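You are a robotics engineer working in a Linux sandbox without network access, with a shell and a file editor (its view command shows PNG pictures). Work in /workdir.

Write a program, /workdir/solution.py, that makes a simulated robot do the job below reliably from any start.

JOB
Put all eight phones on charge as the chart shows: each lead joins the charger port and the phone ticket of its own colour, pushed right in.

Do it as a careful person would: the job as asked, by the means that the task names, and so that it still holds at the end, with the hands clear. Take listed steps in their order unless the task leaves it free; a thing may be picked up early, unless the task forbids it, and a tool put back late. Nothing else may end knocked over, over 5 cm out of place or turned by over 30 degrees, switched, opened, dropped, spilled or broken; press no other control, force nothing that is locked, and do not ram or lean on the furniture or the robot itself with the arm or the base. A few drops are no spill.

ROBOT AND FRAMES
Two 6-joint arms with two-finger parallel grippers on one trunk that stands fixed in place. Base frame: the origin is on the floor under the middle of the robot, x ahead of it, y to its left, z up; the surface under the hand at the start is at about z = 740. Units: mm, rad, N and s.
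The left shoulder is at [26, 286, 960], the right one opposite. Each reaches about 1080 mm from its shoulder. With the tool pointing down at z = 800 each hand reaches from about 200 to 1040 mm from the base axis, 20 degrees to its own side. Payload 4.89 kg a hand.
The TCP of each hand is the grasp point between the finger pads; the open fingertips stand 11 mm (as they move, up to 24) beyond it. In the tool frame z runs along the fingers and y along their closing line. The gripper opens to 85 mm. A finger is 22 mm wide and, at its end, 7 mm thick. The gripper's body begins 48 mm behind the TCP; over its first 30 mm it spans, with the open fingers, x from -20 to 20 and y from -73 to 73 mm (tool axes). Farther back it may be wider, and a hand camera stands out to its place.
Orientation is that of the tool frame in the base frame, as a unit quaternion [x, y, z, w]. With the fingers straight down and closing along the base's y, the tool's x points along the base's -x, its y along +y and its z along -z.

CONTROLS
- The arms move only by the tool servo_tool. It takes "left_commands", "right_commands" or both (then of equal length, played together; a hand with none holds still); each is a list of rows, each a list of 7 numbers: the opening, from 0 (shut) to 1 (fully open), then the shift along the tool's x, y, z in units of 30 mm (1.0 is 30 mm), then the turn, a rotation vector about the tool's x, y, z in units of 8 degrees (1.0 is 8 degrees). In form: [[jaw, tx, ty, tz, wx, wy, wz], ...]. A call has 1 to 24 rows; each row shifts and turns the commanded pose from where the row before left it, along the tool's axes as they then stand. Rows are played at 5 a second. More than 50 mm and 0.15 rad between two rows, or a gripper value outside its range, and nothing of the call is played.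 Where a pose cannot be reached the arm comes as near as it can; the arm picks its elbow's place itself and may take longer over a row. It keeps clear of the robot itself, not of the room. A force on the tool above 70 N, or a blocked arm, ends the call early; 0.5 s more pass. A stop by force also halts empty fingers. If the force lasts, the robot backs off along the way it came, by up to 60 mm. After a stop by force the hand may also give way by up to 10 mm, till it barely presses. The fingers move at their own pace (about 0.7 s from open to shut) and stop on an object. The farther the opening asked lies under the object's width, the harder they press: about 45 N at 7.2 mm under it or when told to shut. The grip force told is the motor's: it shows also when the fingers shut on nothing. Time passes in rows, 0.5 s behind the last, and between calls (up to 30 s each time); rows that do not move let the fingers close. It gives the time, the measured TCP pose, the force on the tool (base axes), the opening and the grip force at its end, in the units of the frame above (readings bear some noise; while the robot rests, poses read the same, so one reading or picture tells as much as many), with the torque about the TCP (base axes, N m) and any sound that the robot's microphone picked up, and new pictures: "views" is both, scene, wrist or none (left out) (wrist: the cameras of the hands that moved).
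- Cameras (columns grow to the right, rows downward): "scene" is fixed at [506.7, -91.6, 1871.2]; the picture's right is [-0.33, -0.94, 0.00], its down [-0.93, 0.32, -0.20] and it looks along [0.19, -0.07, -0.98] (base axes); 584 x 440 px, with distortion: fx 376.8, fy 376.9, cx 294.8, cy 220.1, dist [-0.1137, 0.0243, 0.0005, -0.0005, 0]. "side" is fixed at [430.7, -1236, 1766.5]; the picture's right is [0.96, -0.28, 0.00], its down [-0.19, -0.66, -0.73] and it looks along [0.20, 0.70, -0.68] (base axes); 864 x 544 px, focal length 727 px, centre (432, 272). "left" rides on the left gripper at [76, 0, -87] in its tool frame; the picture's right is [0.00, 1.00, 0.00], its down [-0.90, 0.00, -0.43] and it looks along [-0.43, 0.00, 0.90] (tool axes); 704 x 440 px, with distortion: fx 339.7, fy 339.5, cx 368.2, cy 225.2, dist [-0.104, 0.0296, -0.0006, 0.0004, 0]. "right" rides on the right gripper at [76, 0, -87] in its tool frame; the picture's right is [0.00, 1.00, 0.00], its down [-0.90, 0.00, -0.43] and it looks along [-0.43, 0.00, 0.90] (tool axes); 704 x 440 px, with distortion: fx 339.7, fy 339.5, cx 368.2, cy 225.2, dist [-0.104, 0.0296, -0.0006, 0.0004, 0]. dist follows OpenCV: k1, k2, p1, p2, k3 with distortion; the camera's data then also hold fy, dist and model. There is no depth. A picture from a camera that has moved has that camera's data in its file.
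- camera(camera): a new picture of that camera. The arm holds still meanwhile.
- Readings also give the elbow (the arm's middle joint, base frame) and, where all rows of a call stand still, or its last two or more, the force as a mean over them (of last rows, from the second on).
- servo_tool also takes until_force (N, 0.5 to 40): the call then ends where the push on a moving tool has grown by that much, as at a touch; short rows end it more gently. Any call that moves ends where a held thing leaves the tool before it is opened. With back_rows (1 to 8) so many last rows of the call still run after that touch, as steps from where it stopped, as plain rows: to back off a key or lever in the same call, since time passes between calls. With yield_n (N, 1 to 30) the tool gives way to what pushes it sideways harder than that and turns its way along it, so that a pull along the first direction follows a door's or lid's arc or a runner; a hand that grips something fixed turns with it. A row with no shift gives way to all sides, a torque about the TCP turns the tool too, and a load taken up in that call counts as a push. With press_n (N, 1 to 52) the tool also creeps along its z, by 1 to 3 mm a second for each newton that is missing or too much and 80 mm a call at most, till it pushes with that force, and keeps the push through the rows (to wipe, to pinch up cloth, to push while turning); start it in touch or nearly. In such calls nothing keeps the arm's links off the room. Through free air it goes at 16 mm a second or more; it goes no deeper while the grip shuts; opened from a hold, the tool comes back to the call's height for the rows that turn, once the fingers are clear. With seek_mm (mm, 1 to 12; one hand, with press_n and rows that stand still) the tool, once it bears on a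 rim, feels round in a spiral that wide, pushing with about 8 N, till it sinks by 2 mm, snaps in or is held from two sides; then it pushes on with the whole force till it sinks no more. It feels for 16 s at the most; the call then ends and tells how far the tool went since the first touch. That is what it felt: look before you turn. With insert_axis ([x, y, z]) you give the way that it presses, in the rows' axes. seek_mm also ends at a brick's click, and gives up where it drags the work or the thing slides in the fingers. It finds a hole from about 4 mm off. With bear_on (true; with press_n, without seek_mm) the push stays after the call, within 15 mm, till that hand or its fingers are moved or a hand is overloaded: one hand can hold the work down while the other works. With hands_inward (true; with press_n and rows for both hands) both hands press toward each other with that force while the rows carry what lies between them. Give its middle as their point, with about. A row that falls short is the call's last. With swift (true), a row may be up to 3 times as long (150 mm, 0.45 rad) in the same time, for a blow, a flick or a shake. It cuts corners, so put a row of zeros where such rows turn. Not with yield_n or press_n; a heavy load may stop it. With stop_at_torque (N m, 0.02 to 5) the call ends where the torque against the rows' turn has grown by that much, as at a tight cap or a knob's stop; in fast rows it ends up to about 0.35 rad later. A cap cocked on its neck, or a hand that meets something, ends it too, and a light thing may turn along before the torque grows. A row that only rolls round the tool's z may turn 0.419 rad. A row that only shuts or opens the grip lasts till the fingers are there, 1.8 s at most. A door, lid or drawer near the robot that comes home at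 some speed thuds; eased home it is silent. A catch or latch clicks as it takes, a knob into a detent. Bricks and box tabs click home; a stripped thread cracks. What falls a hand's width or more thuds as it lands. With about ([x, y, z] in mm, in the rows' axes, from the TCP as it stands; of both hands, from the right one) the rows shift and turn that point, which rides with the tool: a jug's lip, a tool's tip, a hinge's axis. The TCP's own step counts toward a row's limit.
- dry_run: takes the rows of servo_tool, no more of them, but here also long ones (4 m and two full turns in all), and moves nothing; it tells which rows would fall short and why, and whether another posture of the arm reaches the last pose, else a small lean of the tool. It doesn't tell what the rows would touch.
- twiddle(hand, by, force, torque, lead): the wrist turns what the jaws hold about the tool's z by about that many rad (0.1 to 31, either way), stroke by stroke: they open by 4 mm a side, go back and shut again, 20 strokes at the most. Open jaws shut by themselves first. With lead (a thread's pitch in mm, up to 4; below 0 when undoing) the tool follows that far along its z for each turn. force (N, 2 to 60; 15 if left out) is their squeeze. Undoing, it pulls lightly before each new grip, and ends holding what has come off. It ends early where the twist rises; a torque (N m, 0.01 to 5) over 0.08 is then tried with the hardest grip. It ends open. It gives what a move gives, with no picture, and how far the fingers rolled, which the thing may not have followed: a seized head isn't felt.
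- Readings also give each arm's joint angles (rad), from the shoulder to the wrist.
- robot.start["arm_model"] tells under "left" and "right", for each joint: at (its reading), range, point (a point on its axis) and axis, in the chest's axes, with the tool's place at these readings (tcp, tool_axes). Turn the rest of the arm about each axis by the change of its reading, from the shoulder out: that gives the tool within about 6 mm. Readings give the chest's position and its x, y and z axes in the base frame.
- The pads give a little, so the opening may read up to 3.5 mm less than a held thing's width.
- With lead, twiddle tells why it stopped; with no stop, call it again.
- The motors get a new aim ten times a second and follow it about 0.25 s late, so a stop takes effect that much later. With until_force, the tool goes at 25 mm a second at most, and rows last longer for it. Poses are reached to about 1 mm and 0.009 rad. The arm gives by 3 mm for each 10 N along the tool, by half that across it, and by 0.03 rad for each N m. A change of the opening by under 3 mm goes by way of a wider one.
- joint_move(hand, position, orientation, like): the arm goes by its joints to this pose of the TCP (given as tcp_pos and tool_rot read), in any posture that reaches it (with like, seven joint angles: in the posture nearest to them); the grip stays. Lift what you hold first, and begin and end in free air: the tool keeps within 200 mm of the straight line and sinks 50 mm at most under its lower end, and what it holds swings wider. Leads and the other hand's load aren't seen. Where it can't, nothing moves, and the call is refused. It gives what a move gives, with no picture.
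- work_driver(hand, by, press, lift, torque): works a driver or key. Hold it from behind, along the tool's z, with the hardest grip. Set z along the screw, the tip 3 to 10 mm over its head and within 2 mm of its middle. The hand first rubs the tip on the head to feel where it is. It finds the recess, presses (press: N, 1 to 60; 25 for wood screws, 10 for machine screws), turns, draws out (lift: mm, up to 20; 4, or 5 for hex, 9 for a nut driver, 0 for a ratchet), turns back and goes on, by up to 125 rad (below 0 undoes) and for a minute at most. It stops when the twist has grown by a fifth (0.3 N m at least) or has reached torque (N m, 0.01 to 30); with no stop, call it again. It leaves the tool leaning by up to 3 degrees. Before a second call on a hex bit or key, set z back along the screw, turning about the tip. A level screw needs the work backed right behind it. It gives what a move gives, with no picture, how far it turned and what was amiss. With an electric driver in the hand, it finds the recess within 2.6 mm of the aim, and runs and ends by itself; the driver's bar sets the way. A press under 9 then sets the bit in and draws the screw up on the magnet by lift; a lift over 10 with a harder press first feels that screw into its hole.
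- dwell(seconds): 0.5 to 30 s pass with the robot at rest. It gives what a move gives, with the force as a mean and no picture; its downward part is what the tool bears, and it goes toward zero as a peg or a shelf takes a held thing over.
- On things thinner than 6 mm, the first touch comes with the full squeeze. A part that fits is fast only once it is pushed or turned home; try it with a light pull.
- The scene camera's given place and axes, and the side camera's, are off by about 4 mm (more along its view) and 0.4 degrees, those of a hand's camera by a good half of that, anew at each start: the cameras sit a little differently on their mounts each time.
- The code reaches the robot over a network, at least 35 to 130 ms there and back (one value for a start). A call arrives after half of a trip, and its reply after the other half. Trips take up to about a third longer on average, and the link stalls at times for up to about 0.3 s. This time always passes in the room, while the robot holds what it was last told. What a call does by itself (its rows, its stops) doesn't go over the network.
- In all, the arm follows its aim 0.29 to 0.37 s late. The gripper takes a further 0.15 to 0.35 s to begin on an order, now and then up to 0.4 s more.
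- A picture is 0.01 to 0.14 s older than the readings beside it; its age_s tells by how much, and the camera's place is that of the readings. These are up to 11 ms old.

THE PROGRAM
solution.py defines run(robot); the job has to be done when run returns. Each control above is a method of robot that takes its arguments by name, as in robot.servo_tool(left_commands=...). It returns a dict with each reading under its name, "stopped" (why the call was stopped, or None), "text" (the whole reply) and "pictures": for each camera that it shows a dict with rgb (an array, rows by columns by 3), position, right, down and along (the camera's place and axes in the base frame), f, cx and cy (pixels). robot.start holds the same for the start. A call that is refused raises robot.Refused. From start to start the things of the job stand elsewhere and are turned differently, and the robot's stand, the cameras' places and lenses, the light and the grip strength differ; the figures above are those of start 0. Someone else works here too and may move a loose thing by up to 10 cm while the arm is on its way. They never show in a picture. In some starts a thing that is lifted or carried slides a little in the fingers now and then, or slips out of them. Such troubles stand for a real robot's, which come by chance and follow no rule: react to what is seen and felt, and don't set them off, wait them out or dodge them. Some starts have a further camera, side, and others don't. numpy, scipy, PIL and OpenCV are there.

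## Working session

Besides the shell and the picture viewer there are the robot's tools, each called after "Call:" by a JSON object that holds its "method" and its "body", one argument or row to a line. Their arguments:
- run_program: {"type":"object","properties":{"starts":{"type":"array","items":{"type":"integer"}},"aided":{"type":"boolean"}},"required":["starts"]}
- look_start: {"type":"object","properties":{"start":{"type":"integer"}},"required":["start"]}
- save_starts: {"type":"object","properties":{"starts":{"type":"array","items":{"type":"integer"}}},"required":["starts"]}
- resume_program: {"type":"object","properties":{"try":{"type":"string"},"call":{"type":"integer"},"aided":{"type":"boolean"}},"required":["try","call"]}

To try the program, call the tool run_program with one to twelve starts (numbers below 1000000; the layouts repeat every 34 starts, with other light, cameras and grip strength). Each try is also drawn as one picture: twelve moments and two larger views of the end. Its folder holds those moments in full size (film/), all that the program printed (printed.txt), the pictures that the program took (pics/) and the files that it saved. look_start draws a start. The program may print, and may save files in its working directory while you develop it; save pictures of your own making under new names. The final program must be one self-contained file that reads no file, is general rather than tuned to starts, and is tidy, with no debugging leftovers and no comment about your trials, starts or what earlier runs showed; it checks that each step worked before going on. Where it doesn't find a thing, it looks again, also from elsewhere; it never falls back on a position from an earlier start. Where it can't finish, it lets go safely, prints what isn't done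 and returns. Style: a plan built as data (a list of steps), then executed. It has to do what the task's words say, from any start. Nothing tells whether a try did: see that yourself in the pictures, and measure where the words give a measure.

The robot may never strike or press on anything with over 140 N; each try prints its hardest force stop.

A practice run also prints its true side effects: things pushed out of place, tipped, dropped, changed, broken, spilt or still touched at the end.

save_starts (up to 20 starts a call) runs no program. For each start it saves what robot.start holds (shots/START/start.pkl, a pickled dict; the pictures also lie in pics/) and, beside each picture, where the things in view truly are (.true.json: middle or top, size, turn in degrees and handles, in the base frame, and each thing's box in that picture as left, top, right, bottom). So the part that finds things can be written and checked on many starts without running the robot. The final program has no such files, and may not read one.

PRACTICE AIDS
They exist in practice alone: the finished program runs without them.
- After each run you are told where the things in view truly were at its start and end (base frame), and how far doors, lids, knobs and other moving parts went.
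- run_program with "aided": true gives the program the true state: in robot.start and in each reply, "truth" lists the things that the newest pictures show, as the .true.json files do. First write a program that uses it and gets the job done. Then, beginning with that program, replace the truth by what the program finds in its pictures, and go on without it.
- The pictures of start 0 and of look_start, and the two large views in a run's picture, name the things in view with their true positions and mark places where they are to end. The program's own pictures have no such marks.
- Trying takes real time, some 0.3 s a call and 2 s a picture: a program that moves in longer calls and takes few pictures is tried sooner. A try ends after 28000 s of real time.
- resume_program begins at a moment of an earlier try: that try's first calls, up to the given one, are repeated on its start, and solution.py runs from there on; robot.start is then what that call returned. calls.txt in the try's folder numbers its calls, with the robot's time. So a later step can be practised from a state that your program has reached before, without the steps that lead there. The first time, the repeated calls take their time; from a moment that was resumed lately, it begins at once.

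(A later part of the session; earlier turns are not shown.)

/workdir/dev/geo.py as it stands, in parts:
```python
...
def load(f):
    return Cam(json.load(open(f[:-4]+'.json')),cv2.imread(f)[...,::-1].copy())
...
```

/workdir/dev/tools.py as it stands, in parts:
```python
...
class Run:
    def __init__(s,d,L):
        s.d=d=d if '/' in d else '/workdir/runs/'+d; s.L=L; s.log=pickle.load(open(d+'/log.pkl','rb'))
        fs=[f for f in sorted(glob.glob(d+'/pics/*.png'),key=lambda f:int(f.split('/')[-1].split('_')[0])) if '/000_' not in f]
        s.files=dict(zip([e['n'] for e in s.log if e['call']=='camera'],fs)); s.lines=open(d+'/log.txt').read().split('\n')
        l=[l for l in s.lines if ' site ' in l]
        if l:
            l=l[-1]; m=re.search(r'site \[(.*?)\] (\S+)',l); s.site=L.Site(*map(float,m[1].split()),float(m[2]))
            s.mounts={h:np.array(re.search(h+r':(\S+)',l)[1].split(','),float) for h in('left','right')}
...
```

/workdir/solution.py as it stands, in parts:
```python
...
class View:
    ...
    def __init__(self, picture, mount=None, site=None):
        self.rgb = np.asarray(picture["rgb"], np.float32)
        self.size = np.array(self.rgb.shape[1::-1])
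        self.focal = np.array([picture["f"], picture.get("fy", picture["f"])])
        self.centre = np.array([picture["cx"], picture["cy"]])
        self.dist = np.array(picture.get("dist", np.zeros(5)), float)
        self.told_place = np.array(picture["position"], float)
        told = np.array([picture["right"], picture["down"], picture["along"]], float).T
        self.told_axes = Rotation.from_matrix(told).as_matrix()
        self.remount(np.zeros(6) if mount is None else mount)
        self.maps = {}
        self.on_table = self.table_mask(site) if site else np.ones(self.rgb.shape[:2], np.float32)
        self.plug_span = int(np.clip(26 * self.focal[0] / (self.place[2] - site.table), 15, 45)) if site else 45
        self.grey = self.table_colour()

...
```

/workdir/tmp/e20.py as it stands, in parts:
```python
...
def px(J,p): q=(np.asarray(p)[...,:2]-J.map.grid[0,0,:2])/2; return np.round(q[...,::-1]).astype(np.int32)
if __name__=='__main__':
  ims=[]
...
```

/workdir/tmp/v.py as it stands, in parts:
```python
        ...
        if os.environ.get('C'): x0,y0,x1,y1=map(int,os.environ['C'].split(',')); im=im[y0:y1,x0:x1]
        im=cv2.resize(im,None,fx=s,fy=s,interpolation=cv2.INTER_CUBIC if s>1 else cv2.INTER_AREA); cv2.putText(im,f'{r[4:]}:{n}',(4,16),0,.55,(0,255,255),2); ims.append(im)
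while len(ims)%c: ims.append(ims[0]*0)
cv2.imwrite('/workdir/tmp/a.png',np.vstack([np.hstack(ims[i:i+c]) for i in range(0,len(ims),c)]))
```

Call:
{"method": "run_program", "body": {
  "starts": [1020,1021,1023,1025,1027,1029,1031,1033,1035,1036,1040,1043]
}}

```text
start 1020: the program ran to its end; ended at 905 s after 521 calls; force stops 0; side effects: none; picture: runs/032_start1020/film.png
truly, at the start (base frame, mm): orange lead middle [769.0, -44.0, 779.0]; orange usb plug middle [799.0, 29.0, 744.0], turned -23.0 degrees; orange phone plug middle [832.0, 15.0, 743.0], turned -23.0 degrees; red lead middle [598.0, 37.0, 742.0]; red usb plug middle [598.0, 138.0, 744.0], turned -11.0 degrees; red phone plug middle [634.0, 134.0, 744.0], turned -11.0 degrees; yellow lead middle [710.0, -320.0, 742.0]; yellow usb plug middle [697.0, -420.0, 744.0], turned -176.0 degrees; yellow phone plug middle [733.0, -417.0, 743.0], turned -175.0 degrees; blue lead middle [709.0, 116.0, 742.0]; blue usb plug middle [677.0, 212.0, 744.0], turned 8.0 degrees; blue phone plug middle [712.0, 217.0, 743.0], turned 8.0 degrees; green lead middle [742.0, -607.0, 742.0]; green usb plug middle [775.0, -703.0, 744.0], turned -151.0 degrees; green phone plug middle [807.0, -688.0, 744.0], turned -151.0 degrees; pink lead middle [619.0, -240.0, 742.0]
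truly, at the end (base frame, mm): orange lead middle [747.0, -30.0, 781.0]; orange usb plug middle [768.0, -117.0, 771.0], turned -90.0 degrees; orange phone plug middle [849.0, 39.0, 810.0], turned 90.0 degrees; red lead middle [748.0, -91.0, 769.0]; red usb plug middle [769.0, -73.0, 770.0], turned -90.0 degrees; red phone plug middle [851.0, -36.0, 814.0], turned -90.0 degrees; yellow lead middle [728.0, -104.0, 770.0]; yellow usb plug middle [768.0, -162.0, 770.0], turned -90.0 degrees; yellow phone plug middle [849.0, -111.0, 810.0], turned -90.0 degrees; blue lead middle [747.0, -188.0, 768.0]; blue usb plug middle [769.0, -253.0, 770.0], turned -90.0 degrees; blue phone plug middle [849.0, -199.0, 810.0], turned -90.0 degrees; green lead middle [746.0, -277.0, 773.0]; green usb plug middle [769.0, -208.0, 770.0], turned -90.0 degrees; green phone plug middle [851.0, -274.0, 814.0], turned -90.0 degrees; pink lead middle [747.0, -309.0, 766.0]
All eight phones are on charge.

start 1021: the program ran to its end; ended at 797 s after 448 calls; force stops 0; side effects: none; picture: runs/032_start1021/film.png
truly, at the start (base frame, mm): orange lead middle [814.0, -11.0, 743.0]; orange usb plug middle [814.0, 62.0, 744.0], turned 33.0 degrees; orange phone plug middle [845.0, 82.0, 743.0], turned 33.0 degrees; red lead middle [757.0, 145.0, 742.0]; red usb plug middle [715.0, 237.0, 744.0], turned 14.0 degrees; red phone plug middle [750.0, 249.0, 744.0], turned 14.0 degrees; yellow lead middle [781.0, -318.0, 742.0]; yellow usb plug middle [728.0, -403.0, 744.0], turned 157.0 degrees; yellow phone plug middle [761.0, -417.0, 743.0], turned 157.0 degrees; blue lead middle [669.0, 128.0, 742.0]; blue usb plug middle [599.0, 201.0, 744.0], turned 34.0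 degrees; blue phone plug middle [629.0, 221.0, 743.0], turned 34.0 degrees; green lead middle [865.0, -489.0, 742.0]; green usb plug middle [843.0, -589.0, 744.0], turned 178.0 degrees; green phone plug middle [879.0, -592.0, 744.0], turned 178.0 degrees; pink lead middle [670.0, -276.0, 742.0]
truly, at the end (base frame, mm): orange lead middle [793.0, 36.0, 773.0]; orange usb plug middle [818.0, -68.0, 770.0], turned -90.0 degrees; orange phone plug middle [899.0, 88.0, 811.0], turned -90.0 degrees; red lead middle [790.0, -37.0, 770.0]; red usb plug middle [819.0, -23.0, 770.0], turned -90.0 degrees; red phone plug middle [901.0, 13.0, 813.0], turned -89.0 degrees; yellow lead middle [780.0, -53.0, 767.0]; yellow usb plug middle [818.0, -113.0, 770.0], turned -90.0 degrees; yellow phone plug middle [899.0, -61.0, 810.0], turned -90.0 degrees; blue lead middle [792.0, -137.0, 780.0]; blue usb plug middle [818.0, -202.0, 770.0], turned -90.0 degrees; blue phone plug middle [899.0, -149.0, 810.0], turned -90.0 degrees; green lead middle [793.0, -226.0, 775.0]; green usb plug middle [818.0, -158.0, 770.0], turned -90.0 degrees; green phone plug middle [901.0, -224.0, 814.0], turned -90.0 degrees; pink lead middle [797.0, -254.0, 770.0]
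All eight phones are on charge.

start 1023: the program ran to its end; ended at 950 s after 555 calls; force stops 0; side effects: none; picture: runs/032_start1023/film.png
truly, at the start (base frame, mm): orange lead middle [758.0, -71.0, 756.0]; orange usb plug middle [723.0, 7.0, 744.0], turned 39.0 degrees; orange phone plug middle [751.0, 29.0, 743.0], turned 39.0 degrees; red lead middle [685.0, 215.0, 742.0]; red usb plug middle [728.0, 306.0, 744.0], turned -36.0 degrees; red phone plug middle [759.0, 287.0, 744.0], turned -36.0 degrees; yellow lead middle [746.0, -323.0, 742.0]; yellow usb plug middle [701.0, -405.0, 744.0], turned 146.0 degrees; yellow phone plug middle [731.0, -425.0, 743.0], turned 146.0 degrees; blue lead middle [550.0, 149.0, 742.0]; blue usb plug middle [520.0, 245.0, 744.0], turned 7.0 degrees; blue phone plug middle [555.0, 249.0, 743.0], turned 7.0 degrees; green lead middle [768.0, -469.0, 743.0]; green usb plug middle [794.0, -529.0, 744.0], turned 171.0 degrees; green phone plug middle [830.0, -537.0, 744.0], turned 171.0 degrees; pink lead middle [628.0, -177.0, 742.0]
truly, at the end (base frame, mm): orange lead middle [732.0, 33.0, 776.0]; orange usb plug middle [768.0, -68.0, 771.0], turned -88.0 degrees; orange phone plug middle [849.0, 89.0, 810.0], turned -90.0 degrees; red lead middle [751.0, -43.0, 769.0]; red usb plug middle [769.0, -23.0, 770.0], turned -90.0 degrees; red phone plug middle [851.0, 14.0, 814.0], turned -90.0 degrees; yellow lead middle [723.0, -69.0, 770.0]; yellow usb plug middle [768.0, -113.0, 771.0], turned -90.0 degrees; yellow phone plug middle [849.0, -61.0, 811.0], turned -90.0 degrees; blue lead middle [748.0, -139.0, 771.0]; blue usb plug middle [768.0, -202.0, 770.0], turned -90.0 degrees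; blue phone plug middle [849.0, -149.0, 810.0], turned -90.0 degrees; green lead middle [738.0, -217.0, 771.0]; green usb plug middle [768.0, -158.0, 770.0], turned -90.0 degrees; green phone plug middle [851.0, -224.0, 813.0], turned -90.0 degrees; pink lead middle [743.0, -255.0, 769.0]
plug_in pink charger: the right hand was stopped in row 9 (right hand): the held thing left the tool; the commanded pose is now the measured one
plug_in purple charger: the plug didn't go in
All eight phones are on charge.

start 1025: the program ran to its end; ended at 1231 s after 677 calls; force stops 0; side effects: none; picture: runs/032_start1025/film.png
truly, at the start (base frame, mm): orange lead middle [803.0, -110.0, 742.0]; orange usb plug middle [736.0, -34.0, 744.0], turned 31.0 degrees; orange phone plug middle [767.0, -16.0, 743.0], turned 31.0 degrees; red lead middle [795.0, 54.0, 742.0]; red usb plug middle [822.0, 150.0, 744.0], turned -24.0 degrees; red phone plug middle [856.0, 137.0, 744.0], turned -24.0 degrees; yellow lead middle [666.0, -239.0, 742.0]; yellow usb plug middle [625.0, -332.0, 744.0], turned 167.0 degrees; yellow phone plug middle [660.0, -340.0, 743.0], turned 167.0 degrees; blue lead middle [788.0, 172.0, 742.0]; blue usb plug middle [772.0, 269.0, 744.0], turned 7.0 degrees; blue phone plug middle [808.0, 273.0, 743.0], turned 7.0 degrees; green lead middle [972.0, -633.0, 742.0]; green usb plug middle [900.0, -705.0, 744.0], turned 145.0 degrees; green phone plug middle [928.0, -728.0, 744.0], turned 145.0 degrees; pink lead middle [707.0, -364.0, 742.0]
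truly, at the end (base frame, mm): orange lead middle [836.0, -21.0, 782.0]; orange usb plug middle [869.0, -118.0, 770.0], turned -90.0 degrees; orange phone plug middle [949.0, 39.0, 810.0], turned -90.0 degrees; red lead middle [833.0, -80.0, 772.0]; red usb plug middle [869.0, -73.0, 770.0], turned -90.0 degrees; red phone plug middle [951.0, -36.0, 814.0], turned -90.0 degrees; yellow lead middle [829.0, -104.0, 767.0]; yellow usb plug middle [868.0, -162.0, 770.0], turned -90.0 degrees; yellow phone plug middle [949.0, -111.0, 810.0], turned -90.0 degrees; blue lead middle [838.0, -189.0, 779.0]; blue usb plug middle [869.0, -252.0, 770.0], turned -90.0 degrees; blue phone plug middle [949.0, -199.0, 811.0], turned -90.0 degrees; green lead middle [839.0, -276.0, 782.0]; green usb plug middle [869.0, -208.0, 770.0], turned -90.0 degrees; green phone plug middle [951.0, -274.0, 814.0], turned -90.0 degrees; pink lead middle [827.0, -336.0, 786.0]
plug_in pink phone: the fingers shut to 7.5 mm
plug_in white charger: the plug didn't go in
All eight phones are on charge.

start 1027: the program ran to its end; ended at 772 s after 463 calls; force stops 0; side effects: none; picture: runs/032_start1027/film.png
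truly, at the start (base frame, mm): orange lead middle [710.0, -139.0, 742.0]; orange usb plug middle [669.0, -46.0, 744.0], turned 14.0 degrees; orange phone plug middle [704.0, -38.0, 743.0], turned 14.0 degrees; red lead middle [673.0, 131.0, 742.0]; red usb plug middle [649.0, 230.0, 744.0], turned 3.0 degrees; red phone plug middle [685.0, 234.0, 744.0], turned 3.0 degrees; yellow lead middle [692.0, -313.0, 742.0]; yellow usb plug middle [711.0, -412.0, 744.0], turned -159.0 degrees; yellow phone plug middle [744.0, -399.0, 743.0], turned -159.0 degrees; blue lead middle [559.0, 66.0, 742.0]; blue usb plug middle [558.0, 167.0, 744.0], turned -10.0 degrees; blue phone plug middle [593.0, 161.0, 743.0], turned -10.0 degrees; green lead middle [692.0, -491.0, 742.0]; green usb plug middle [732.0, -585.0, 744.0], turned -147.0 degrees; green phone plug middle [763.0, -567.0, 744.0], turned -147.0 degrees; pink lead middle [548.0, -300.0, 742.0]
truly, at the end (base frame, mm): orange lead middle [738.0, -21.0, 779.0]; orange usb plug middle [768.0, -117.0, 771.0], turned -91.0 degrees; orange phone plug middle [849.0, 38.0, 810.0], turned -90.0 degrees; red lead middle [748.0, -91.0, 768.0]; red usb plug middle [769.0, -72.0, 770.0], turned -90.0 degrees; red phone plug middle [851.0, -36.0, 814.0], turned -90.0 degrees; yellow lead middle [728.0, -104.0, 770.0]; yellow usb plug middle [768.0, -162.0, 770.0], turned -90.0 degrees; yellow phone plug middle [849.0, -111.0, 810.0], turned -90.0 degrees; blue lead middle [739.0, -192.0, 778.0]; blue usb plug middle [768.0, -253.0, 770.0], turned -90.0 degrees; blue phone plug middle [849.0, -199.0, 810.0], turned -90.0 degrees; green lead middle [747.0, -277.0, 773.0]; green usb plug middle [768.0, -208.0, 770.0], turned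 -90.0 degrees; green phone plug middle [851.0, -274.0, 814.0], turned -90.0 degrees; pink lead middle [743.0, -300.0, 780.0]
All eight phones are on charge.

start 1029: the program ran to its end; ended at 895 s after 532 calls; force stops 0; side effects: none; picture: runs/032_start1029/film.png
truly, at the start (base frame, mm): orange lead middle [602.0, -252.0, 743.0]; orange usb plug middle [634.0, -156.0, 744.0], turned -28.0 degrees; orange phone plug middle [666.0, -175.0, 743.0], turned -26.0 degrees; red lead middle [722.0, 100.0, 742.0]; red usb plug middle [674.0, 190.0, 744.0], turned 17.0 degrees; red phone plug middle [708.0, 203.0, 744.0], turned 17.0 degrees; yellow lead middle [572.0, -301.0, 743.0]; yellow usb plug middle [583.0, -401.0, 744.0], turned -163.0 degrees; yellow phone plug middle [619.0, -390.0, 744.0], turned -166.0 degrees; blue lead middle [618.0, 44.0, 742.0]; blue usb plug middle [592.0, 142.0, 744.0], turned 5.0 degrees; blue phone plug middle [627.0, 145.0, 743.0], turned 5.0 degrees; green lead middle [718.0, -559.0, 742.0]; green usb plug middle [653.0, -637.0, 744.0], turned 150.0 degrees; green phone plug middle [683.0, -657.0, 744.0], turned 150.0 degrees; pink lead middle [599.0, -409.0, 745.0]
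truly, at the end (base frame, mm): orange lead middle [687.0, -71.0, 781.0]; orange usb plug middle [718.0, -167.0, 771.0], turned -90.0 degrees; orange phone plug middle [799.0, -11.0, 810.0], turned -90.0 degrees; red lead middle [687.0, -137.0, 777.0]; red usb plug middle [719.0, -122.0, 770.0], turned -90.0 degrees; red phone plug middle [801.0, -87.0, 813.0], turned -89.0 degrees; yellow lead middle [695.0, -152.0, 772.0]; yellow usb plug middle [719.0, -212.0, 770.0], turned -90.0 degrees; yellow phone plug middle [799.0, -161.0, 811.0], turned 90.0 degrees; blue lead middle [694.0, -236.0, 779.0]; blue usb plug middle [719.0, -302.0, 770.0], turned -90.0 degrees; blue phone plug middle [799.0, -249.0, 810.0], turned -90.0 degrees; green lead middle [707.0, -323.0, 773.0]; green usb plug middle [719.0, -258.0, 770.0], turned -90.0 degrees; green phone plug middle [801.0, -324.0, 814.0], turned -90.0 degrees; pink lead middle [685.0, -368.0, 767.0]
All eight phones are on charge.

start 1031: the program ran to its end; ended at 794 s after 492 calls; force stops 0; side effects: none; picture: runs/032_start1031/film.png
truly, at the start (base frame, mm): orange lead middle [653.0, -113.0, 742.0]; orange usb plug middle [646.0, -12.0, 744.0], turned -6.0 degrees; orange phone plug middle [681.0, -16.0, 743.0], turned -6.0 degrees; red lead middle [755.0, 212.0, 742.0]; red usb plug middle [683.0, 284.0, 744.0], turned 35.0 degrees; red phone plug middle [711.0, 306.0, 744.0], turned 35.0 degrees; yellow lead middle [575.0, -154.0, 742.0]; yellow usb plug middle [548.0, -252.0, 744.0], turned 175.0 degrees; yellow phone plug middle [584.0, -255.0, 743.0], turned 175.0 degrees; blue lead middle [466.0, 118.0, 742.0]; blue usb plug middle [504.0, 211.0, 744.0], turned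 -32.0 degrees; blue phone plug middle [535.0, 192.0, 743.0], turned -32.0 degrees; green lead middle [716.0, -463.0, 742.0]; green usb plug middle [744.0, -561.0, 744.0], turned -154.0 degrees; green phone plug middle [777.0, -547.0, 744.0], turned -154.0 degrees; pink lead middle [503.0, -216.0, 743.0]
truly, at the end (base frame, mm): orange lead middle [686.0, 79.0, 781.0]; orange usb plug middle [718.0, -18.0, 770.0], turned -90.0 degrees; orange phone plug middle [799.0, 139.0, 811.0], turned -90.0 degrees; red lead middle [694.0, 18.0, 772.0]; red usb plug middle [719.0, 27.0, 770.0], turned -90.0 degrees; red phone plug middle [801.0, 64.0, 814.0], turned -90.0 degrees; yellow lead middle [680.0, -4.0, 767.0]; yellow usb plug middle [719.0, -62.0, 770.0], turned -90.0 degrees; yellow phone plug middle [799.0, -11.0, 810.0], turned -90.0 degrees; blue lead middle [692.0, -87.0, 781.0]; blue usb plug middle [719.0, -153.0, 770.0], turned -90.0 degrees; blue phone plug middle [799.0, -99.0, 811.0], turned -90.0 degrees; green lead middle [702.0, -174.0, 772.0]; green usb plug middle [718.0, -108.0, 770.0], turned -90.0 degrees; green phone plug middle [801.0, -174.0, 814.0], turned -90.0 degrees; pink lead middle [684.0, -215.0, 767.0]
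plug_in purple charger: something is in the fingers' way
plug_in purple charger: something is in the fingers' way
All eight phones are on charge.

start 1033: the program ran to its end; ended at 978 s after 593 calls; force stops 1, the hardest at 70 N; side effects: none; picture: runs/032_start1033/film.png
truly, at the start (base frame, mm): orange lead middle [657.0, -180.0, 744.0]; orange usb plug middle [638.0, -81.0, 744.0], turned -2.0 degrees; orange phone plug middle [674.0, -81.0, 743.0], turned 3.0 degrees; red lead middle [755.0, -31.0, 742.0]; red usb plug middle [791.0, 64.0, 744.0], turned -32.0 degrees; red phone plug middle [823.0, 47.0, 744.0], turned -32.0 degrees; yellow lead middle [688.0, -349.0, 742.0]; yellow usb plug middle [718.0, -445.0, 744.0], turned -152.0 degrees; yellow phone plug middle [750.0, -428.0, 743.0], turned -152.0 degrees; blue lead middle [728.0, 127.0, 742.0]; blue usb plug middle [689.0, 221.0, 744.0], turned 12.0 degrees; blue phone plug middle [724.0, 228.0, 743.0], turned 12.0 degrees; green lead middle [765.0, -563.0, 742.0]; green usb plug middle [775.0, -664.0, 744.0], turned -164.0 degrees; green phone plug middle [811.0, -656.0, 744.0], turned -164.0 degrees; pink lead middle [648.0, -224.0, 744.0]
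truly, at the end (base frame, mm): orange lead middle [737.0, -20.0, 780.0]; orange usb plug middle [768.0, -117.0, 771.0], turned -91.0 degrees; orange phone plug middle [849.0, 39.0, 810.0], turned -90.0 degrees; red lead middle [744.0, -88.0, 769.0]; red usb plug middle [769.0, -72.0, 770.0], turned -90.0 degrees; red phone plug middle [851.0, -36.0, 814.0], turned -90.0 degrees; yellow lead middle [728.0, -105.0, 770.0]; yellow usb plug middle [769.0, -162.0, 770.0], turned -90.0 degrees; yellow phone plug middle [849.0, -111.0, 810.0], turned -90.0 degrees; blue lead middle [745.0, -189.0, 769.0]; blue usb plug middle [769.0, -252.0, 770.0], turned -90.0 degrees; blue phone plug middle [849.0, -199.0, 810.0], turned -90.0 degrees; green lead middle [749.0, -275.0, 773.0]; green usb plug middle [768.0, -207.0, 770.0], turned -90.0 degrees; green phone plug middle [851.0, -273.0, 814.0], turned -90.0 degrees; pink lead middle [747.0, -313.0, 767.0]
plug_in white charger: the fingers shut to 8.4 mm
plug_in white phone: the plug didn't click
press_home white phone: the plug has left its socket
All eight phones are on charge.

start 1035: the program ran to its end; ended at 862 s after 502 calls; force stops 0; side effects: none; picture: runs/032_start1035/film.png
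truly, at the start (base frame, mm): orange lead middle [735.0, -221.0, 745.0]; orange usb plug middle [762.0, -123.0, 744.0], turned -25.0 degrees; orange phone plug middle [796.0, -141.0, 744.0], turned -27.0 degrees; red lead middle [759.0, 1.0, 744.0]; red usb plug middle [766.0, 59.0, 744.0], turned 28.0 degrees; red phone plug middle [796.0, 79.0, 744.0], turned 28.0 degrees; yellow lead middle [739.0, -276.0, 743.0]; yellow usb plug middle [719.0, -376.0, 744.0], turned 178.0 degrees; yellow phone plug middle [756.0, -376.0, 743.0], turned 179.0 degrees; blue lead middle [723.0, 78.0, 743.0]; blue usb plug middle [704.0, 177.0, 744.0], turned 0.0 degrees; blue phone plug middle [740.0, 177.0, 743.0], turned 0.0 degrees; green lead middle [817.0, -569.0, 742.0]; green usb plug middle [847.0, -667.0, 744.0], turned -153.0 degrees; green phone plug middle [880.0, -652.0, 744.0], turned -153.0 degrees; pink lead middle [693.0, -290.0, 745.0]
truly, at the end (base frame, mm): orange lead middle [789.0, -71.0, 775.0]; orange usb plug middle [818.0, -167.0, 770.0], turned -90.0 degrees; orange phone plug middle [898.0, -10.0, 810.0], turned -90.0 degrees; red lead middle [804.0, -142.0, 776.0]; red usb plug middle [819.0, -122.0, 770.0], turned 90.0 degrees; red phone plug middle [901.0, -86.0, 813.0], turned 90.0 degrees; yellow lead middle [778.0, -155.0, 770.0]; yellow usb plug middle [818.0, -212.0, 771.0], turned -90.0 degrees; yellow phone plug middle [899.0, -161.0, 811.0], turned -90.0 degrees; blue lead middle [796.0, -310.0, 770.0]; blue usb plug middle [819.0, -302.0, 770.0], turned -90.0 degrees; blue phone plug middle [899.0, -249.0, 810.0], turned -90.0 degrees; green lead middle [805.0, -324.0, 767.0]; green usb plug middle [819.0, -257.0, 770.0], turned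 -90.0 degrees; green phone plug middle [901.0, -324.0, 813.0], turned -90.0 degrees; pink lead middle [796.0, -360.0, 765.0]
plug_in orange phone: the right hand was stopped in row 13 (right hand): the held thing left the tool; the commanded pose is now the measured one
All eight phones are on charge.

start 1036: the program ran to its end; ended at 2147 s after 1243 calls; force stops 0; side effects: none; picture: runs/032_start1036/film.png
truly, at the start (base frame, mm): orange lead middle [792.0, -54.0, 742.0]; orange usb plug middle [770.0, 45.0, 744.0], turned 2.0 degrees; orange phone plug middle [806.0, 46.0, 743.0], turned 2.0 degrees; red lead middle [717.0, 74.0, 742.0]; red usb plug middle [717.0, 177.0, 744.0], turned -28.0 degrees; red phone plug middle [750.0, 162.0, 744.0], turned -28.0 degrees; yellow lead middle [775.0, -286.0, 742.0]; yellow usb plug middle [732.0, -377.0, 744.0], turned 165.0 degrees; yellow phone plug middle [766.0, -386.0, 743.0], turned 165.0 degrees; blue lead middle [654.0, 113.0, 742.0]; blue usb plug middle [582.0, 184.0, 744.0], turned 35.0 degrees; blue phone plug middle [612.0, 205.0, 743.0], turned 35.0 degrees; green lead middle [682.0, -536.0, 742.0]; green usb plug middle [705.0, -637.0, 744.0], turned -142.0 degrees; green phone plug middle [735.0, -617.0, 744.0], turned -142.0 degrees; pink lead middle [642.0, -266.0, 742.0]
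truly, at the end (base frame, mm): orange lead middle [788.0, 29.0, 780.0]; orange usb plug middle [818.0, -68.0, 770.0], turned -91.0 degrees; orange phone plug middle [899.0, 88.0, 810.0], turned -90.0 degrees; red lead middle [811.0, -57.0, 782.0]; red usb plug middle [818.0, -23.0, 770.0], turned -90.0 degrees; red phone plug middle [901.0, 13.0, 813.0], turned -89.0 degrees; yellow lead middle [659.0, -635.0, 744.0]; yellow usb plug middle [670.0, -763.0, 746.0], turned -173.0 degrees; yellow phone plug middle [783.0, -592.0, 743.0], turned -81.0 degrees; blue lead middle [792.0, -136.0, 774.0]; blue usb plug middle [818.0, -202.0, 770.0], turned -90.0 degrees; blue phone plug middle [898.0, -149.0, 810.0], turned -92.0 degrees; green lead middle [808.0, -144.0, 780.0]; green usb plug middle [818.0, -158.0, 770.0], turned -90.0 degrees; green phone plug middle [901.0, -223.0, 813.0], turned -91.0 degrees; pink lead middle [797.0, -265.0, 768.0]
plug_in purple charger: the right hand was stopped in row 8 (right hand): the held thing left the tool; the commanded pose is now the measured one
plug_in yellow charger: the plug didn't go in
plug_in yellow charger: the plug didn't go in
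plug_in yellow charger: the plug didn't go in
plug_in yellow charger: the plug didn't go in
plug_in yellow charger: the plug didn't go in
plug_in yellow charger: the plug didn't go in
plug_in yellow charger: the plug didn't go in
plug_in yellow charger: the plug didn't go in
plug_in yellow charger: the plug didn't go in
plug_in yellow charger: the plug didn't go in
plug_in yellow charger: the plug didn't go in
plug_in yellow charger: the plug didn't go in
Not plugged in: yellow at the charger, yellow at the phone

start 1040: the program ran to its end; ended at 1116 s after 679 calls; force stops 0; side effects: none; picture: runs/032_start1040/film.png
truly, at the start (base frame, mm): orange lead middle [708.0, -193.0, 742.0]; orange usb plug middle [647.0, -112.0, 744.0], turned 27.0 degrees; orange phone plug middle [679.0, -96.0, 743.0], turned 27.0 degrees; red lead middle [628.0, -5.0, 742.0]; red usb plug middle [602.0, 94.0, 744.0], turned 4.0 degrees; red phone plug middle [638.0, 99.0, 744.0], turned 4.0 degrees; yellow lead middle [641.0, -208.0, 743.0]; yellow usb plug middle [664.0, -307.0, 744.0], turned -158.0 degrees; yellow phone plug middle [694.0, -293.0, 744.0], turned -157.0 degrees; blue lead middle [658.0, 105.0, 743.0]; blue usb plug middle [692.0, 201.0, 744.0], turned -33.0 degrees; blue phone plug middle [722.0, 181.0, 743.0], turned -33.0 degrees; green lead middle [715.0, -508.0, 742.0]; green usb plug middle [678.0, -602.0, 744.0], turned 168.0 degrees; green phone plug middle [712.0, -612.0, 744.0], turned 168.0 degrees; pink lead middle [557.0, -261.0, 742.0]
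truly, at the end (base frame, mm): orange lead middle [737.0, -21.0, 781.0]; orange usb plug middle [768.0, -118.0, 770.0], turned -90.0 degrees; orange phone plug middle [849.0, 38.0, 810.0], turned -90.0 degrees; red lead middle [752.0, -93.0, 769.0]; red usb plug middle [768.0, -72.0, 770.0], turned -90.0 degrees; red phone plug middle [851.0, -36.0, 814.0], turned -90.0 degrees; yellow lead middle [726.0, -109.0, 770.0]; yellow usb plug middle [768.0, -162.0, 770.0], turned -90.0 degrees; yellow phone plug middle [849.0, -110.0, 811.0], turned -90.0 degrees; blue lead middle [744.0, -261.0, 771.0]; blue usb plug middle [768.0, -252.0, 770.0], turned -90.0 degrees; blue phone plug middle [849.0, -199.0, 810.0], turned -90.0 degrees; green lead middle [753.0, -275.0, 767.0]; green usb plug middle [768.0, -207.0, 770.0], turned -90.0 degrees; green phone plug middle [851.0, -274.0, 814.0], turned -90.0 degrees; pink lead middle [746.0, -311.0, 766.0]
set_aside purple charger: other leads crowd the plug
plug_in purple charger: other leads crowd the plug
plug_in purple charger: other leads crowd the plug
plug_in purple charger: something is in the fingers' way
plug_in purple charger: the left hand was stopped in row 7 (left hand): the held thing left the tool; the commanded pose is now the measured one
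All eight phones are on charge.

start 1043: the program ran to its end; ended at 834 s after 460 calls; force stops 0; side effects: none; picture: runs/032_start1043/film.png
truly, at the start (base frame, mm): orange lead middle [771.0, -158.0, 743.0]; orange usb plug middle [761.0, -56.0, 744.0], turned -5.0 degrees; orange phone plug middle [798.0, -62.0, 743.0], turned -5.0 degrees; red lead middle [822.0, 128.0, 742.0]; red usb plug middle [862.0, 221.0, 744.0], turned -34.0 degrees; red phone plug middle [893.0, 203.0, 744.0], turned -34.0 degrees; yellow lead middle [725.0, -246.0, 742.0]; yellow usb plug middle [764.0, -340.0, 744.0], turned -147.0 degrees; yellow phone plug middle [794.0, -320.0, 743.0], turned -147.0 degrees; blue lead middle [704.0, 95.0, 742.0]; blue usb plug middle [674.0, 192.0, 744.0], turned 7.0 degrees; blue phone plug middle [710.0, 196.0, 743.0], turned 7.0 degrees; green lead middle [825.0, -540.0, 742.0]; green usb plug middle [771.0, -625.0, 744.0], turned 158.0 degrees; green phone plug middle [803.0, -641.0, 744.0], turned 158.0 degrees; pink lead middle [620.0, -291.0, 742.0]
truly, at the end (base frame, mm): orange lead middle [837.0, -21.0, 780.0]; orange usb plug middle [868.0, -117.0, 771.0], turned -90.0 degrees; orange phone plug middle [949.0, 39.0, 810.0], turned -90.0 degrees; red lead middle [843.0, -88.0, 769.0]; red usb plug middle [869.0, -73.0, 770.0], turned -90.0 degrees; red phone plug middle [951.0, -37.0, 813.0], turned -89.0 degrees; yellow lead middle [831.0, -103.0, 767.0]; yellow usb plug middle [868.0, -163.0, 770.0], turned -90.0 degrees; yellow phone plug middle [949.0, -111.0, 810.0], turned -90.0 degrees; blue lead middle [840.0, -188.0, 781.0]; blue usb plug middle [868.0, -252.0, 770.0], turned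 -90.0 degrees; blue phone plug middle [949.0, -199.0, 810.0], turned -90.0 degrees; green lead middle [853.0, -275.0, 771.0]; green usb plug middle [868.0, -207.0, 770.0], turned -90.0 degrees; green phone plug middle [951.0, -274.0, 814.0], turned -90.0 degrees; pink lead middle [836.0, -314.0, 768.0]
All eight phones are on charge.
```

```bash
cd /workdir && cp solution.py old/solution_v11_final.py && cat > tmp/f.py <<'E'
import sys,glob,json,os,cv2,numpy as np
# f.py list run [from to]   |  f.py cols scale run:call,call
def table(r):
    d='/workdir/runs/'+r.replace('/','_start')
    calls=[l.split() for l in open(d+'/calls.txt') if l[:1].isdigit()]
    cams=[(int(c[0]),float(c[1])) for c in calls if c[3]=='camera']
    files=sorted([f for f in glob.glob(d+'/pics/*.png') if not os.path.basename(f).startswith('000_')],key=lambda f:int(os.path.basename(f).split('_')[0]))
    return [(n,t,f) for (n,t),f in zip(cams,files)]
if __name__=='__main__':
  if sys.argv[1]=='list':
    lo,hi=map(int,sys.argv[3:5]) if len(sys.argv)>3 else (0,99999)
    print(' | '.join('%d %s %s'%(n,f.split('_')[-1][0],' '.join('%.0f'%v for v in json.load(open(f[:-3]+'json'))['position'])) for n,t,f in table(sys.argv[2]) if lo<=n<=hi))
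  else:
    c=int(sys.argv[1]); s=float(sys.argv[2]); ims=[]
    for a in sys.argv[3:]:
        r,ns=a.split(':'); T=table(r)
        for n in ns.split(','):
            n,t,f=min(T,key=lambda e:abs(e[0]-int(n))); im=cv2.resize(cv2.imread(f),(704,440))
            if os.environ.get('C'): x0,y0,x1,y1=map(int,os.environ['C'].split(',')); im=im[y0:y1,x0:x1]
            im=cv2.resize(im,None,fx=s,fy=s,interpolation=cv2.INTER_CUBIC if s>1 else cv2.INTER_AREA); cv2.putText(im,f'{r[4:]}:{n}',(4,16),0,.55,(0,255,255),2); ims.append(im)
    while len(ims)%c: ims.append(ims[0]*0)
    cv2.imwrite('/workdir/tmp/a.png',np.vstack([np.hstack(ims[i:i+c]) for i in range(0,len(ims),c)]))
E
python tmp/f.py list 032/1036 330 640; python tmp/f.py list 032/1036 1150 1300
```

```text
332 r 768 -227 978 | 343 r 595 96 962 | 345 r 647 147 963 | 352 r 606 -202 1249 | 355 r 671 -228 1053 | 364 r 546 -305 1057 | 366 r 673 -242 962 | 368 r 602 -243 963 | 375 r 777 -149 978 | 386 r 649 125 964 | 388 r 706 97 961 | 396 r 609 -24 1249 | 399 r 670 -51 1049 | 408 r 545 -128 1058 | 411 l 695 -107 961 | 413 l 630 -89 962 | 420 l 755 12 969 | 431 l 779 386 962 | 433 l 827 342 964 | 440 l 598 -66 1248 | 443 l 670 -95 1054 | 454 l 542 -171 1058 | 456 l 669 -87 961 | 458 l 598 -84 962 | 465 l 771 89 978 | 477 r 748 -718 964 | 479 r 812 -752 962 | 486 r 608 -113 1251 | 489 r 674 -89 1055 | 511 r 710 -558 1106 | 513 r 578 -580 1138 | 515 r 581 -311 1137 | 517 r 582 -51 1139 | 519 r 557 194 1135 | 522 l 708 198 1107 | 525 r 771 -602 964 | 527 r 838 -627 964 | 534 r 588 -112 1230 | 537 r 672 -58 1032 | 555 r 710 -559 1106 | 557 r 578 -580 1137 | 559 r 582 -312 1139 | 561 r 581 -51 1136 | 563 r 558 197 1138 | 566 l 706 199 1106 | 569 r 641 -667 959 | 571 r 633 -735 963 | 578 r 590 -116 1231 | 581 r 649 -118 1038 |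 614 r 708 -561 1108 | 616 r 583 -582 1135 | 618 r 578 -306 1138 | 620 r 579 -52 1136 | 622 r 560 196 1136 | 625 l 710 200 1111 | 628 r 756 -759 963 | 630 r 790 -821 963 | 637 r 588 -110 1232 | 640 r 656 -146 1036
1162 r 708 -562 1109 | 1164 r 577 -581 1135 | 1166 r 580 -312 1136 | 1168 r 582 -50 1140 | 1170 r 558 196 1138 | 1173 l 710 199 1106 | 1176 r 692 -632 965 | 1178 r 691 -707 960 | 1185 r 585 -112 1222 | 1188 r 674 -172 1028 | 1231 r 710 -561 1106 | 1233 r 580 -582 1136 | 1235 r 579 -310 1140 | 1237 r 582 -50 1137 | 1239 r 558 194 1137 | 1242 l 708 199 1109
```

View /workdir/runs/032_start1036/film.png

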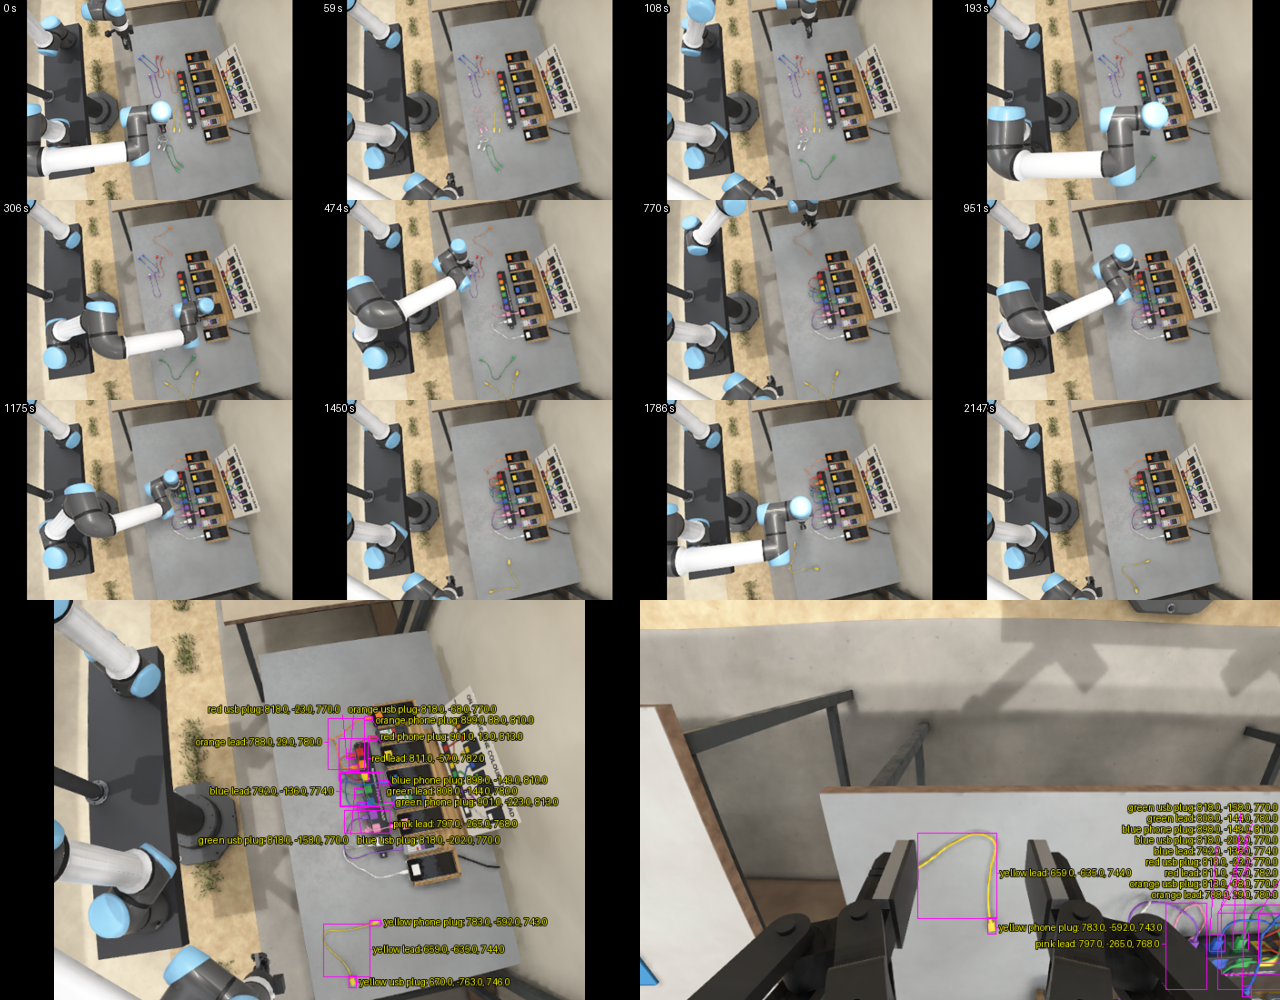

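```bash
cd /workdir && C=220,80,500,280 python tmp/f.py 3 2.3 032/1036:443,489,537,581,640,1188
```

```text
(no output)
```

View /workdir/tmp/a.png

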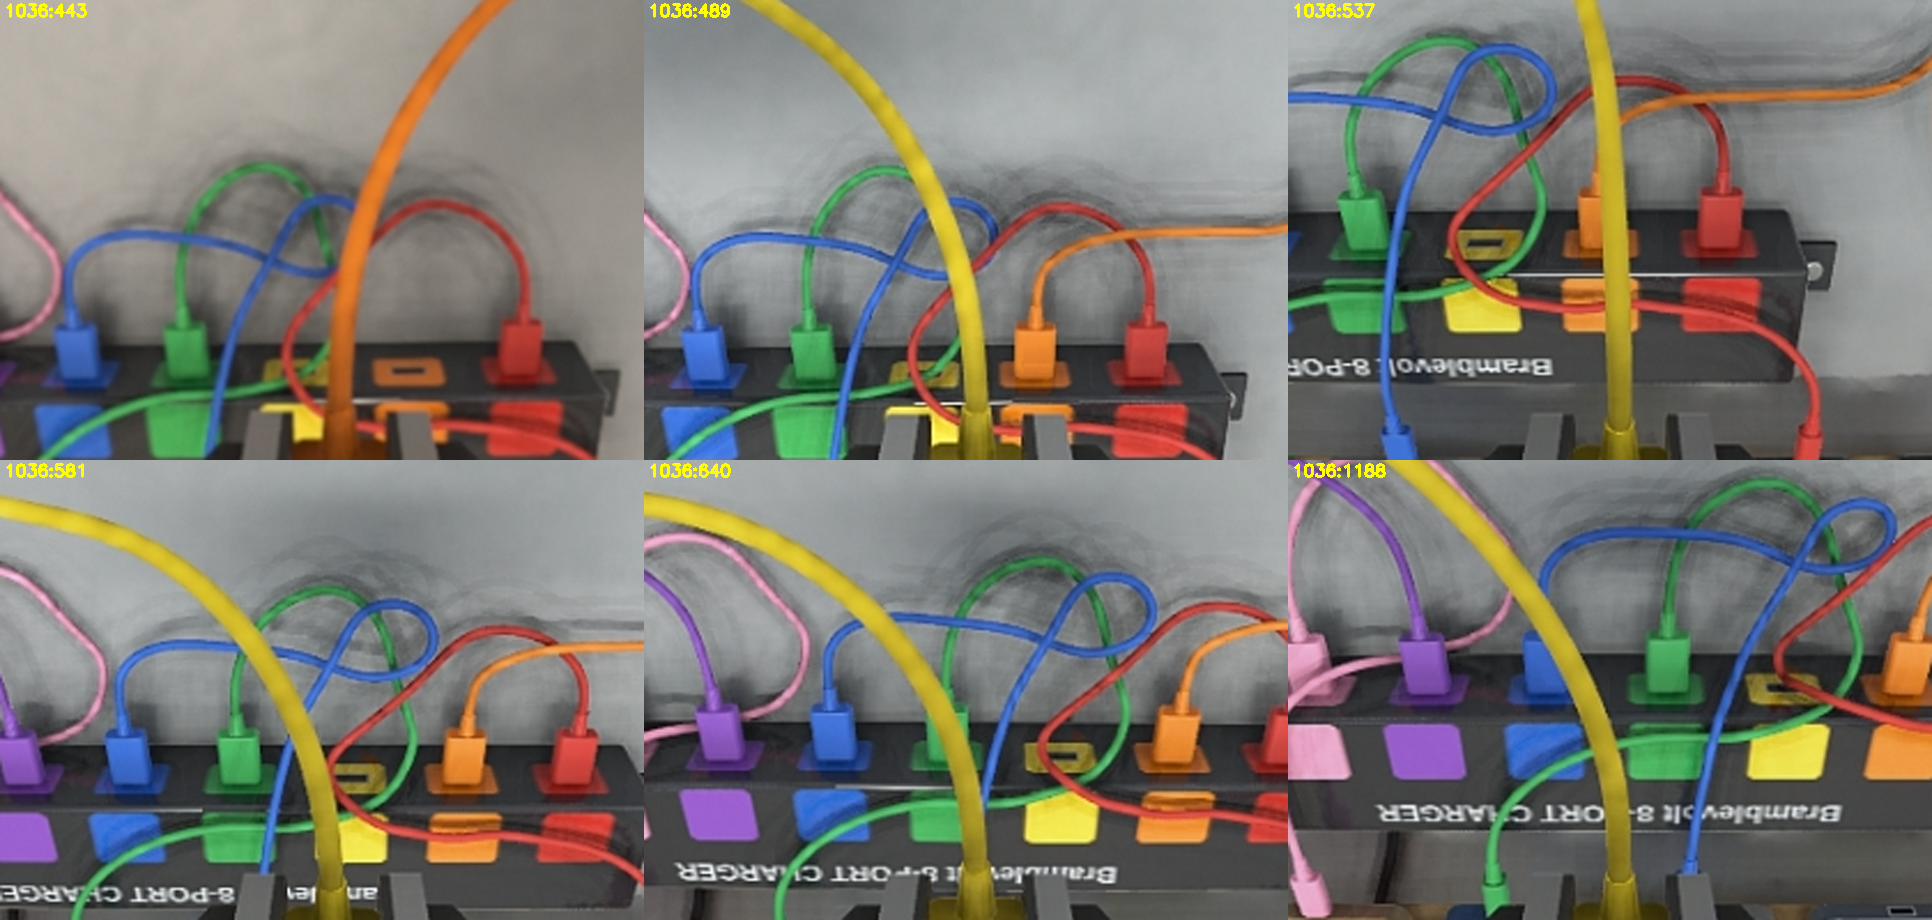

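```bash
cd /workdir && head -3 runs/032_start1033/calls.txt; grep -v 's servo_tool$\|s camera$' runs/032_start1033/calls.txt | head; cat runs/032_start1033/printed.txt; python tmp/f.py list 032/1033 30 600 | tr '|' '\n' | awk '$5<1090 || $5>1200' | tr '\n' '|'
```

```text
1 2.9 s servo_tool
2 5.2 s servo_tool
3 5.3 s camera
plug_in white charger: the fingers shut to 8.4 mm
plug_in white phone: the plug didn't click
press_home white phone: the plug has left its socket
All eight phones are on charge.
 32 r 597 -161 965 | 34 r 664 -148 963 | 61 r 528 -232 962 | 63 r 595 -212 963 | 90 r 722 -355 961 | 92 r 658 -398 964 | 119 r 654 -243 963 | 121 r 585 -232 965 | 128 r 555 -343 1249 | 131 r 618 -319 1053 | 142 r 492 -235 1057 | 144 r 545 -319 963 | 146 r 607 -288 963 | 153 r 726 -350 980 | 163 r 789 -575 963 | 165 r 727 -606 964 | 172 r 551 -210 1252 | 175 r 621 -182 1053 | 184 r 492 -103 1059 | 186 r 544 -178 961 | 188 r 609 -151 963 | 196 r 716 -275 977 | 207 r 667 135 965 | 209 r 709 139 964 | 216 r 559 -250 1250 | 219 r 623 -279 1051 | 230 r 493 -355 1059 | 232 r 619 -310 962 | 234 r 548 -307 961 | 241 r 724 -200 980 | 251 r 712 18 963 | 253 r 782 -10 963 | 260 r 556 -72 1249 | 263 r 621 -101 1055 | 273 r 493 -176 1057 | 275 r 623 -116 963 | 277 r 552 -116 963 | 284 r 715 -35 978 | 293 r 714 -673 961 | 295 r 701 -743 963 | 302 r 551 -115 1248 | 305 r 621 -145 1052 | 315 r 491 -221 1061 | 318 l 624 -149 961 | 320 l 552 -152 964 | 327 l 728 41 983 | 338 r 521 -592 964 | 340 r 466 -640 963 | 367 r 748 -761 964 | 369 r 743 -832 962 | 376 r 555 -160 1247 | 379 r 621 -136 1056 | 389 r 493 -62 1058 | 391 r 536 -169 963 | 393 r 598 -136 962 | 400 r 725 -109 982 | 409 r 515 -592 965 | 411 r 467 -641 964 | 418 r 556 -385 1248 | 421 r 624 -362 1055 | 431 r 494 -283 1058 | 433 r 544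 -371 963 | 435 r 610 -347 964 | 447 r 725 -499 982 | 513 r 720 -500 1061 | 515 r 743 -418 962 | 517 r 737 -490 964 | 529 r 726 -498 978 | 539 r 535 255 965 | 541 r 590 208 960 | 548 r 559 -294 1249 | 551 r 619 -327 1052 | 562 r 495 -399 1059 | 564 r 614 -327 963 | 566 r 542 -334 962 | 573 r 716 -425 977 | 582 r 743 4 1002 | 584 r 744 -89 1005 | 586 r 743 -187 1002 | 588 r 743 -280 1004 | 590 r 743 -374 1004 | 592 r 745 -471 1002|
```

```bash
cd /workdir && awk '$1>=435 && $1<=515 {printf "%s:%s ", $1,$2}' runs/032_start1033/calls.txt; C=200,60,520,400 python tmp/f.py 4 1.5 032/1033:338,340,433,435,447,513,515,529
```

```text
435:734.3 436:737.4 437:739.0 438:740.7 439:742.1 440:743.6 441:745.5 442:747.2 443:749.3 444:750.7 445:752.2 446:756.4 447:756.4 448:757.6 449:759.0 450:760.1 451:762.5 452:763.7 453:764.8 454:766.0 455:767.1 456:769.2 457:770.4 458:771.5 459:772.7 460:773.8 461:775.8 462:777.0 463:778.1 464:780.4 465:781.6 466:782.7 467:784.9 468:786.0 469:787.1 470:788.3 471:789.5 472:791.5 473:792.6 474:793.8 475:794.9 476:796.1 477:798.6 478:800.6 479:802.8 480:804.1 481:806.1 482:806.1 483:807.9 484:808.0 485:810.1 486:810.2 487:812.3 488:812.4 489:814.8 490:814.8 491:816.4 492:816.4 493:823.0 494:824.7 495:826.5 496:827.6 497:829.0 498:830.3 499:831.7 500:833.7 501:833.7 502:835.3 503:835.3 504:837.5 505:837.6 506:839.7 507:839.8 508:842.1 509:842.1 510:843.7 511:843.8 512:850.1 513:850.2 514:852.9 515:853.0 
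```

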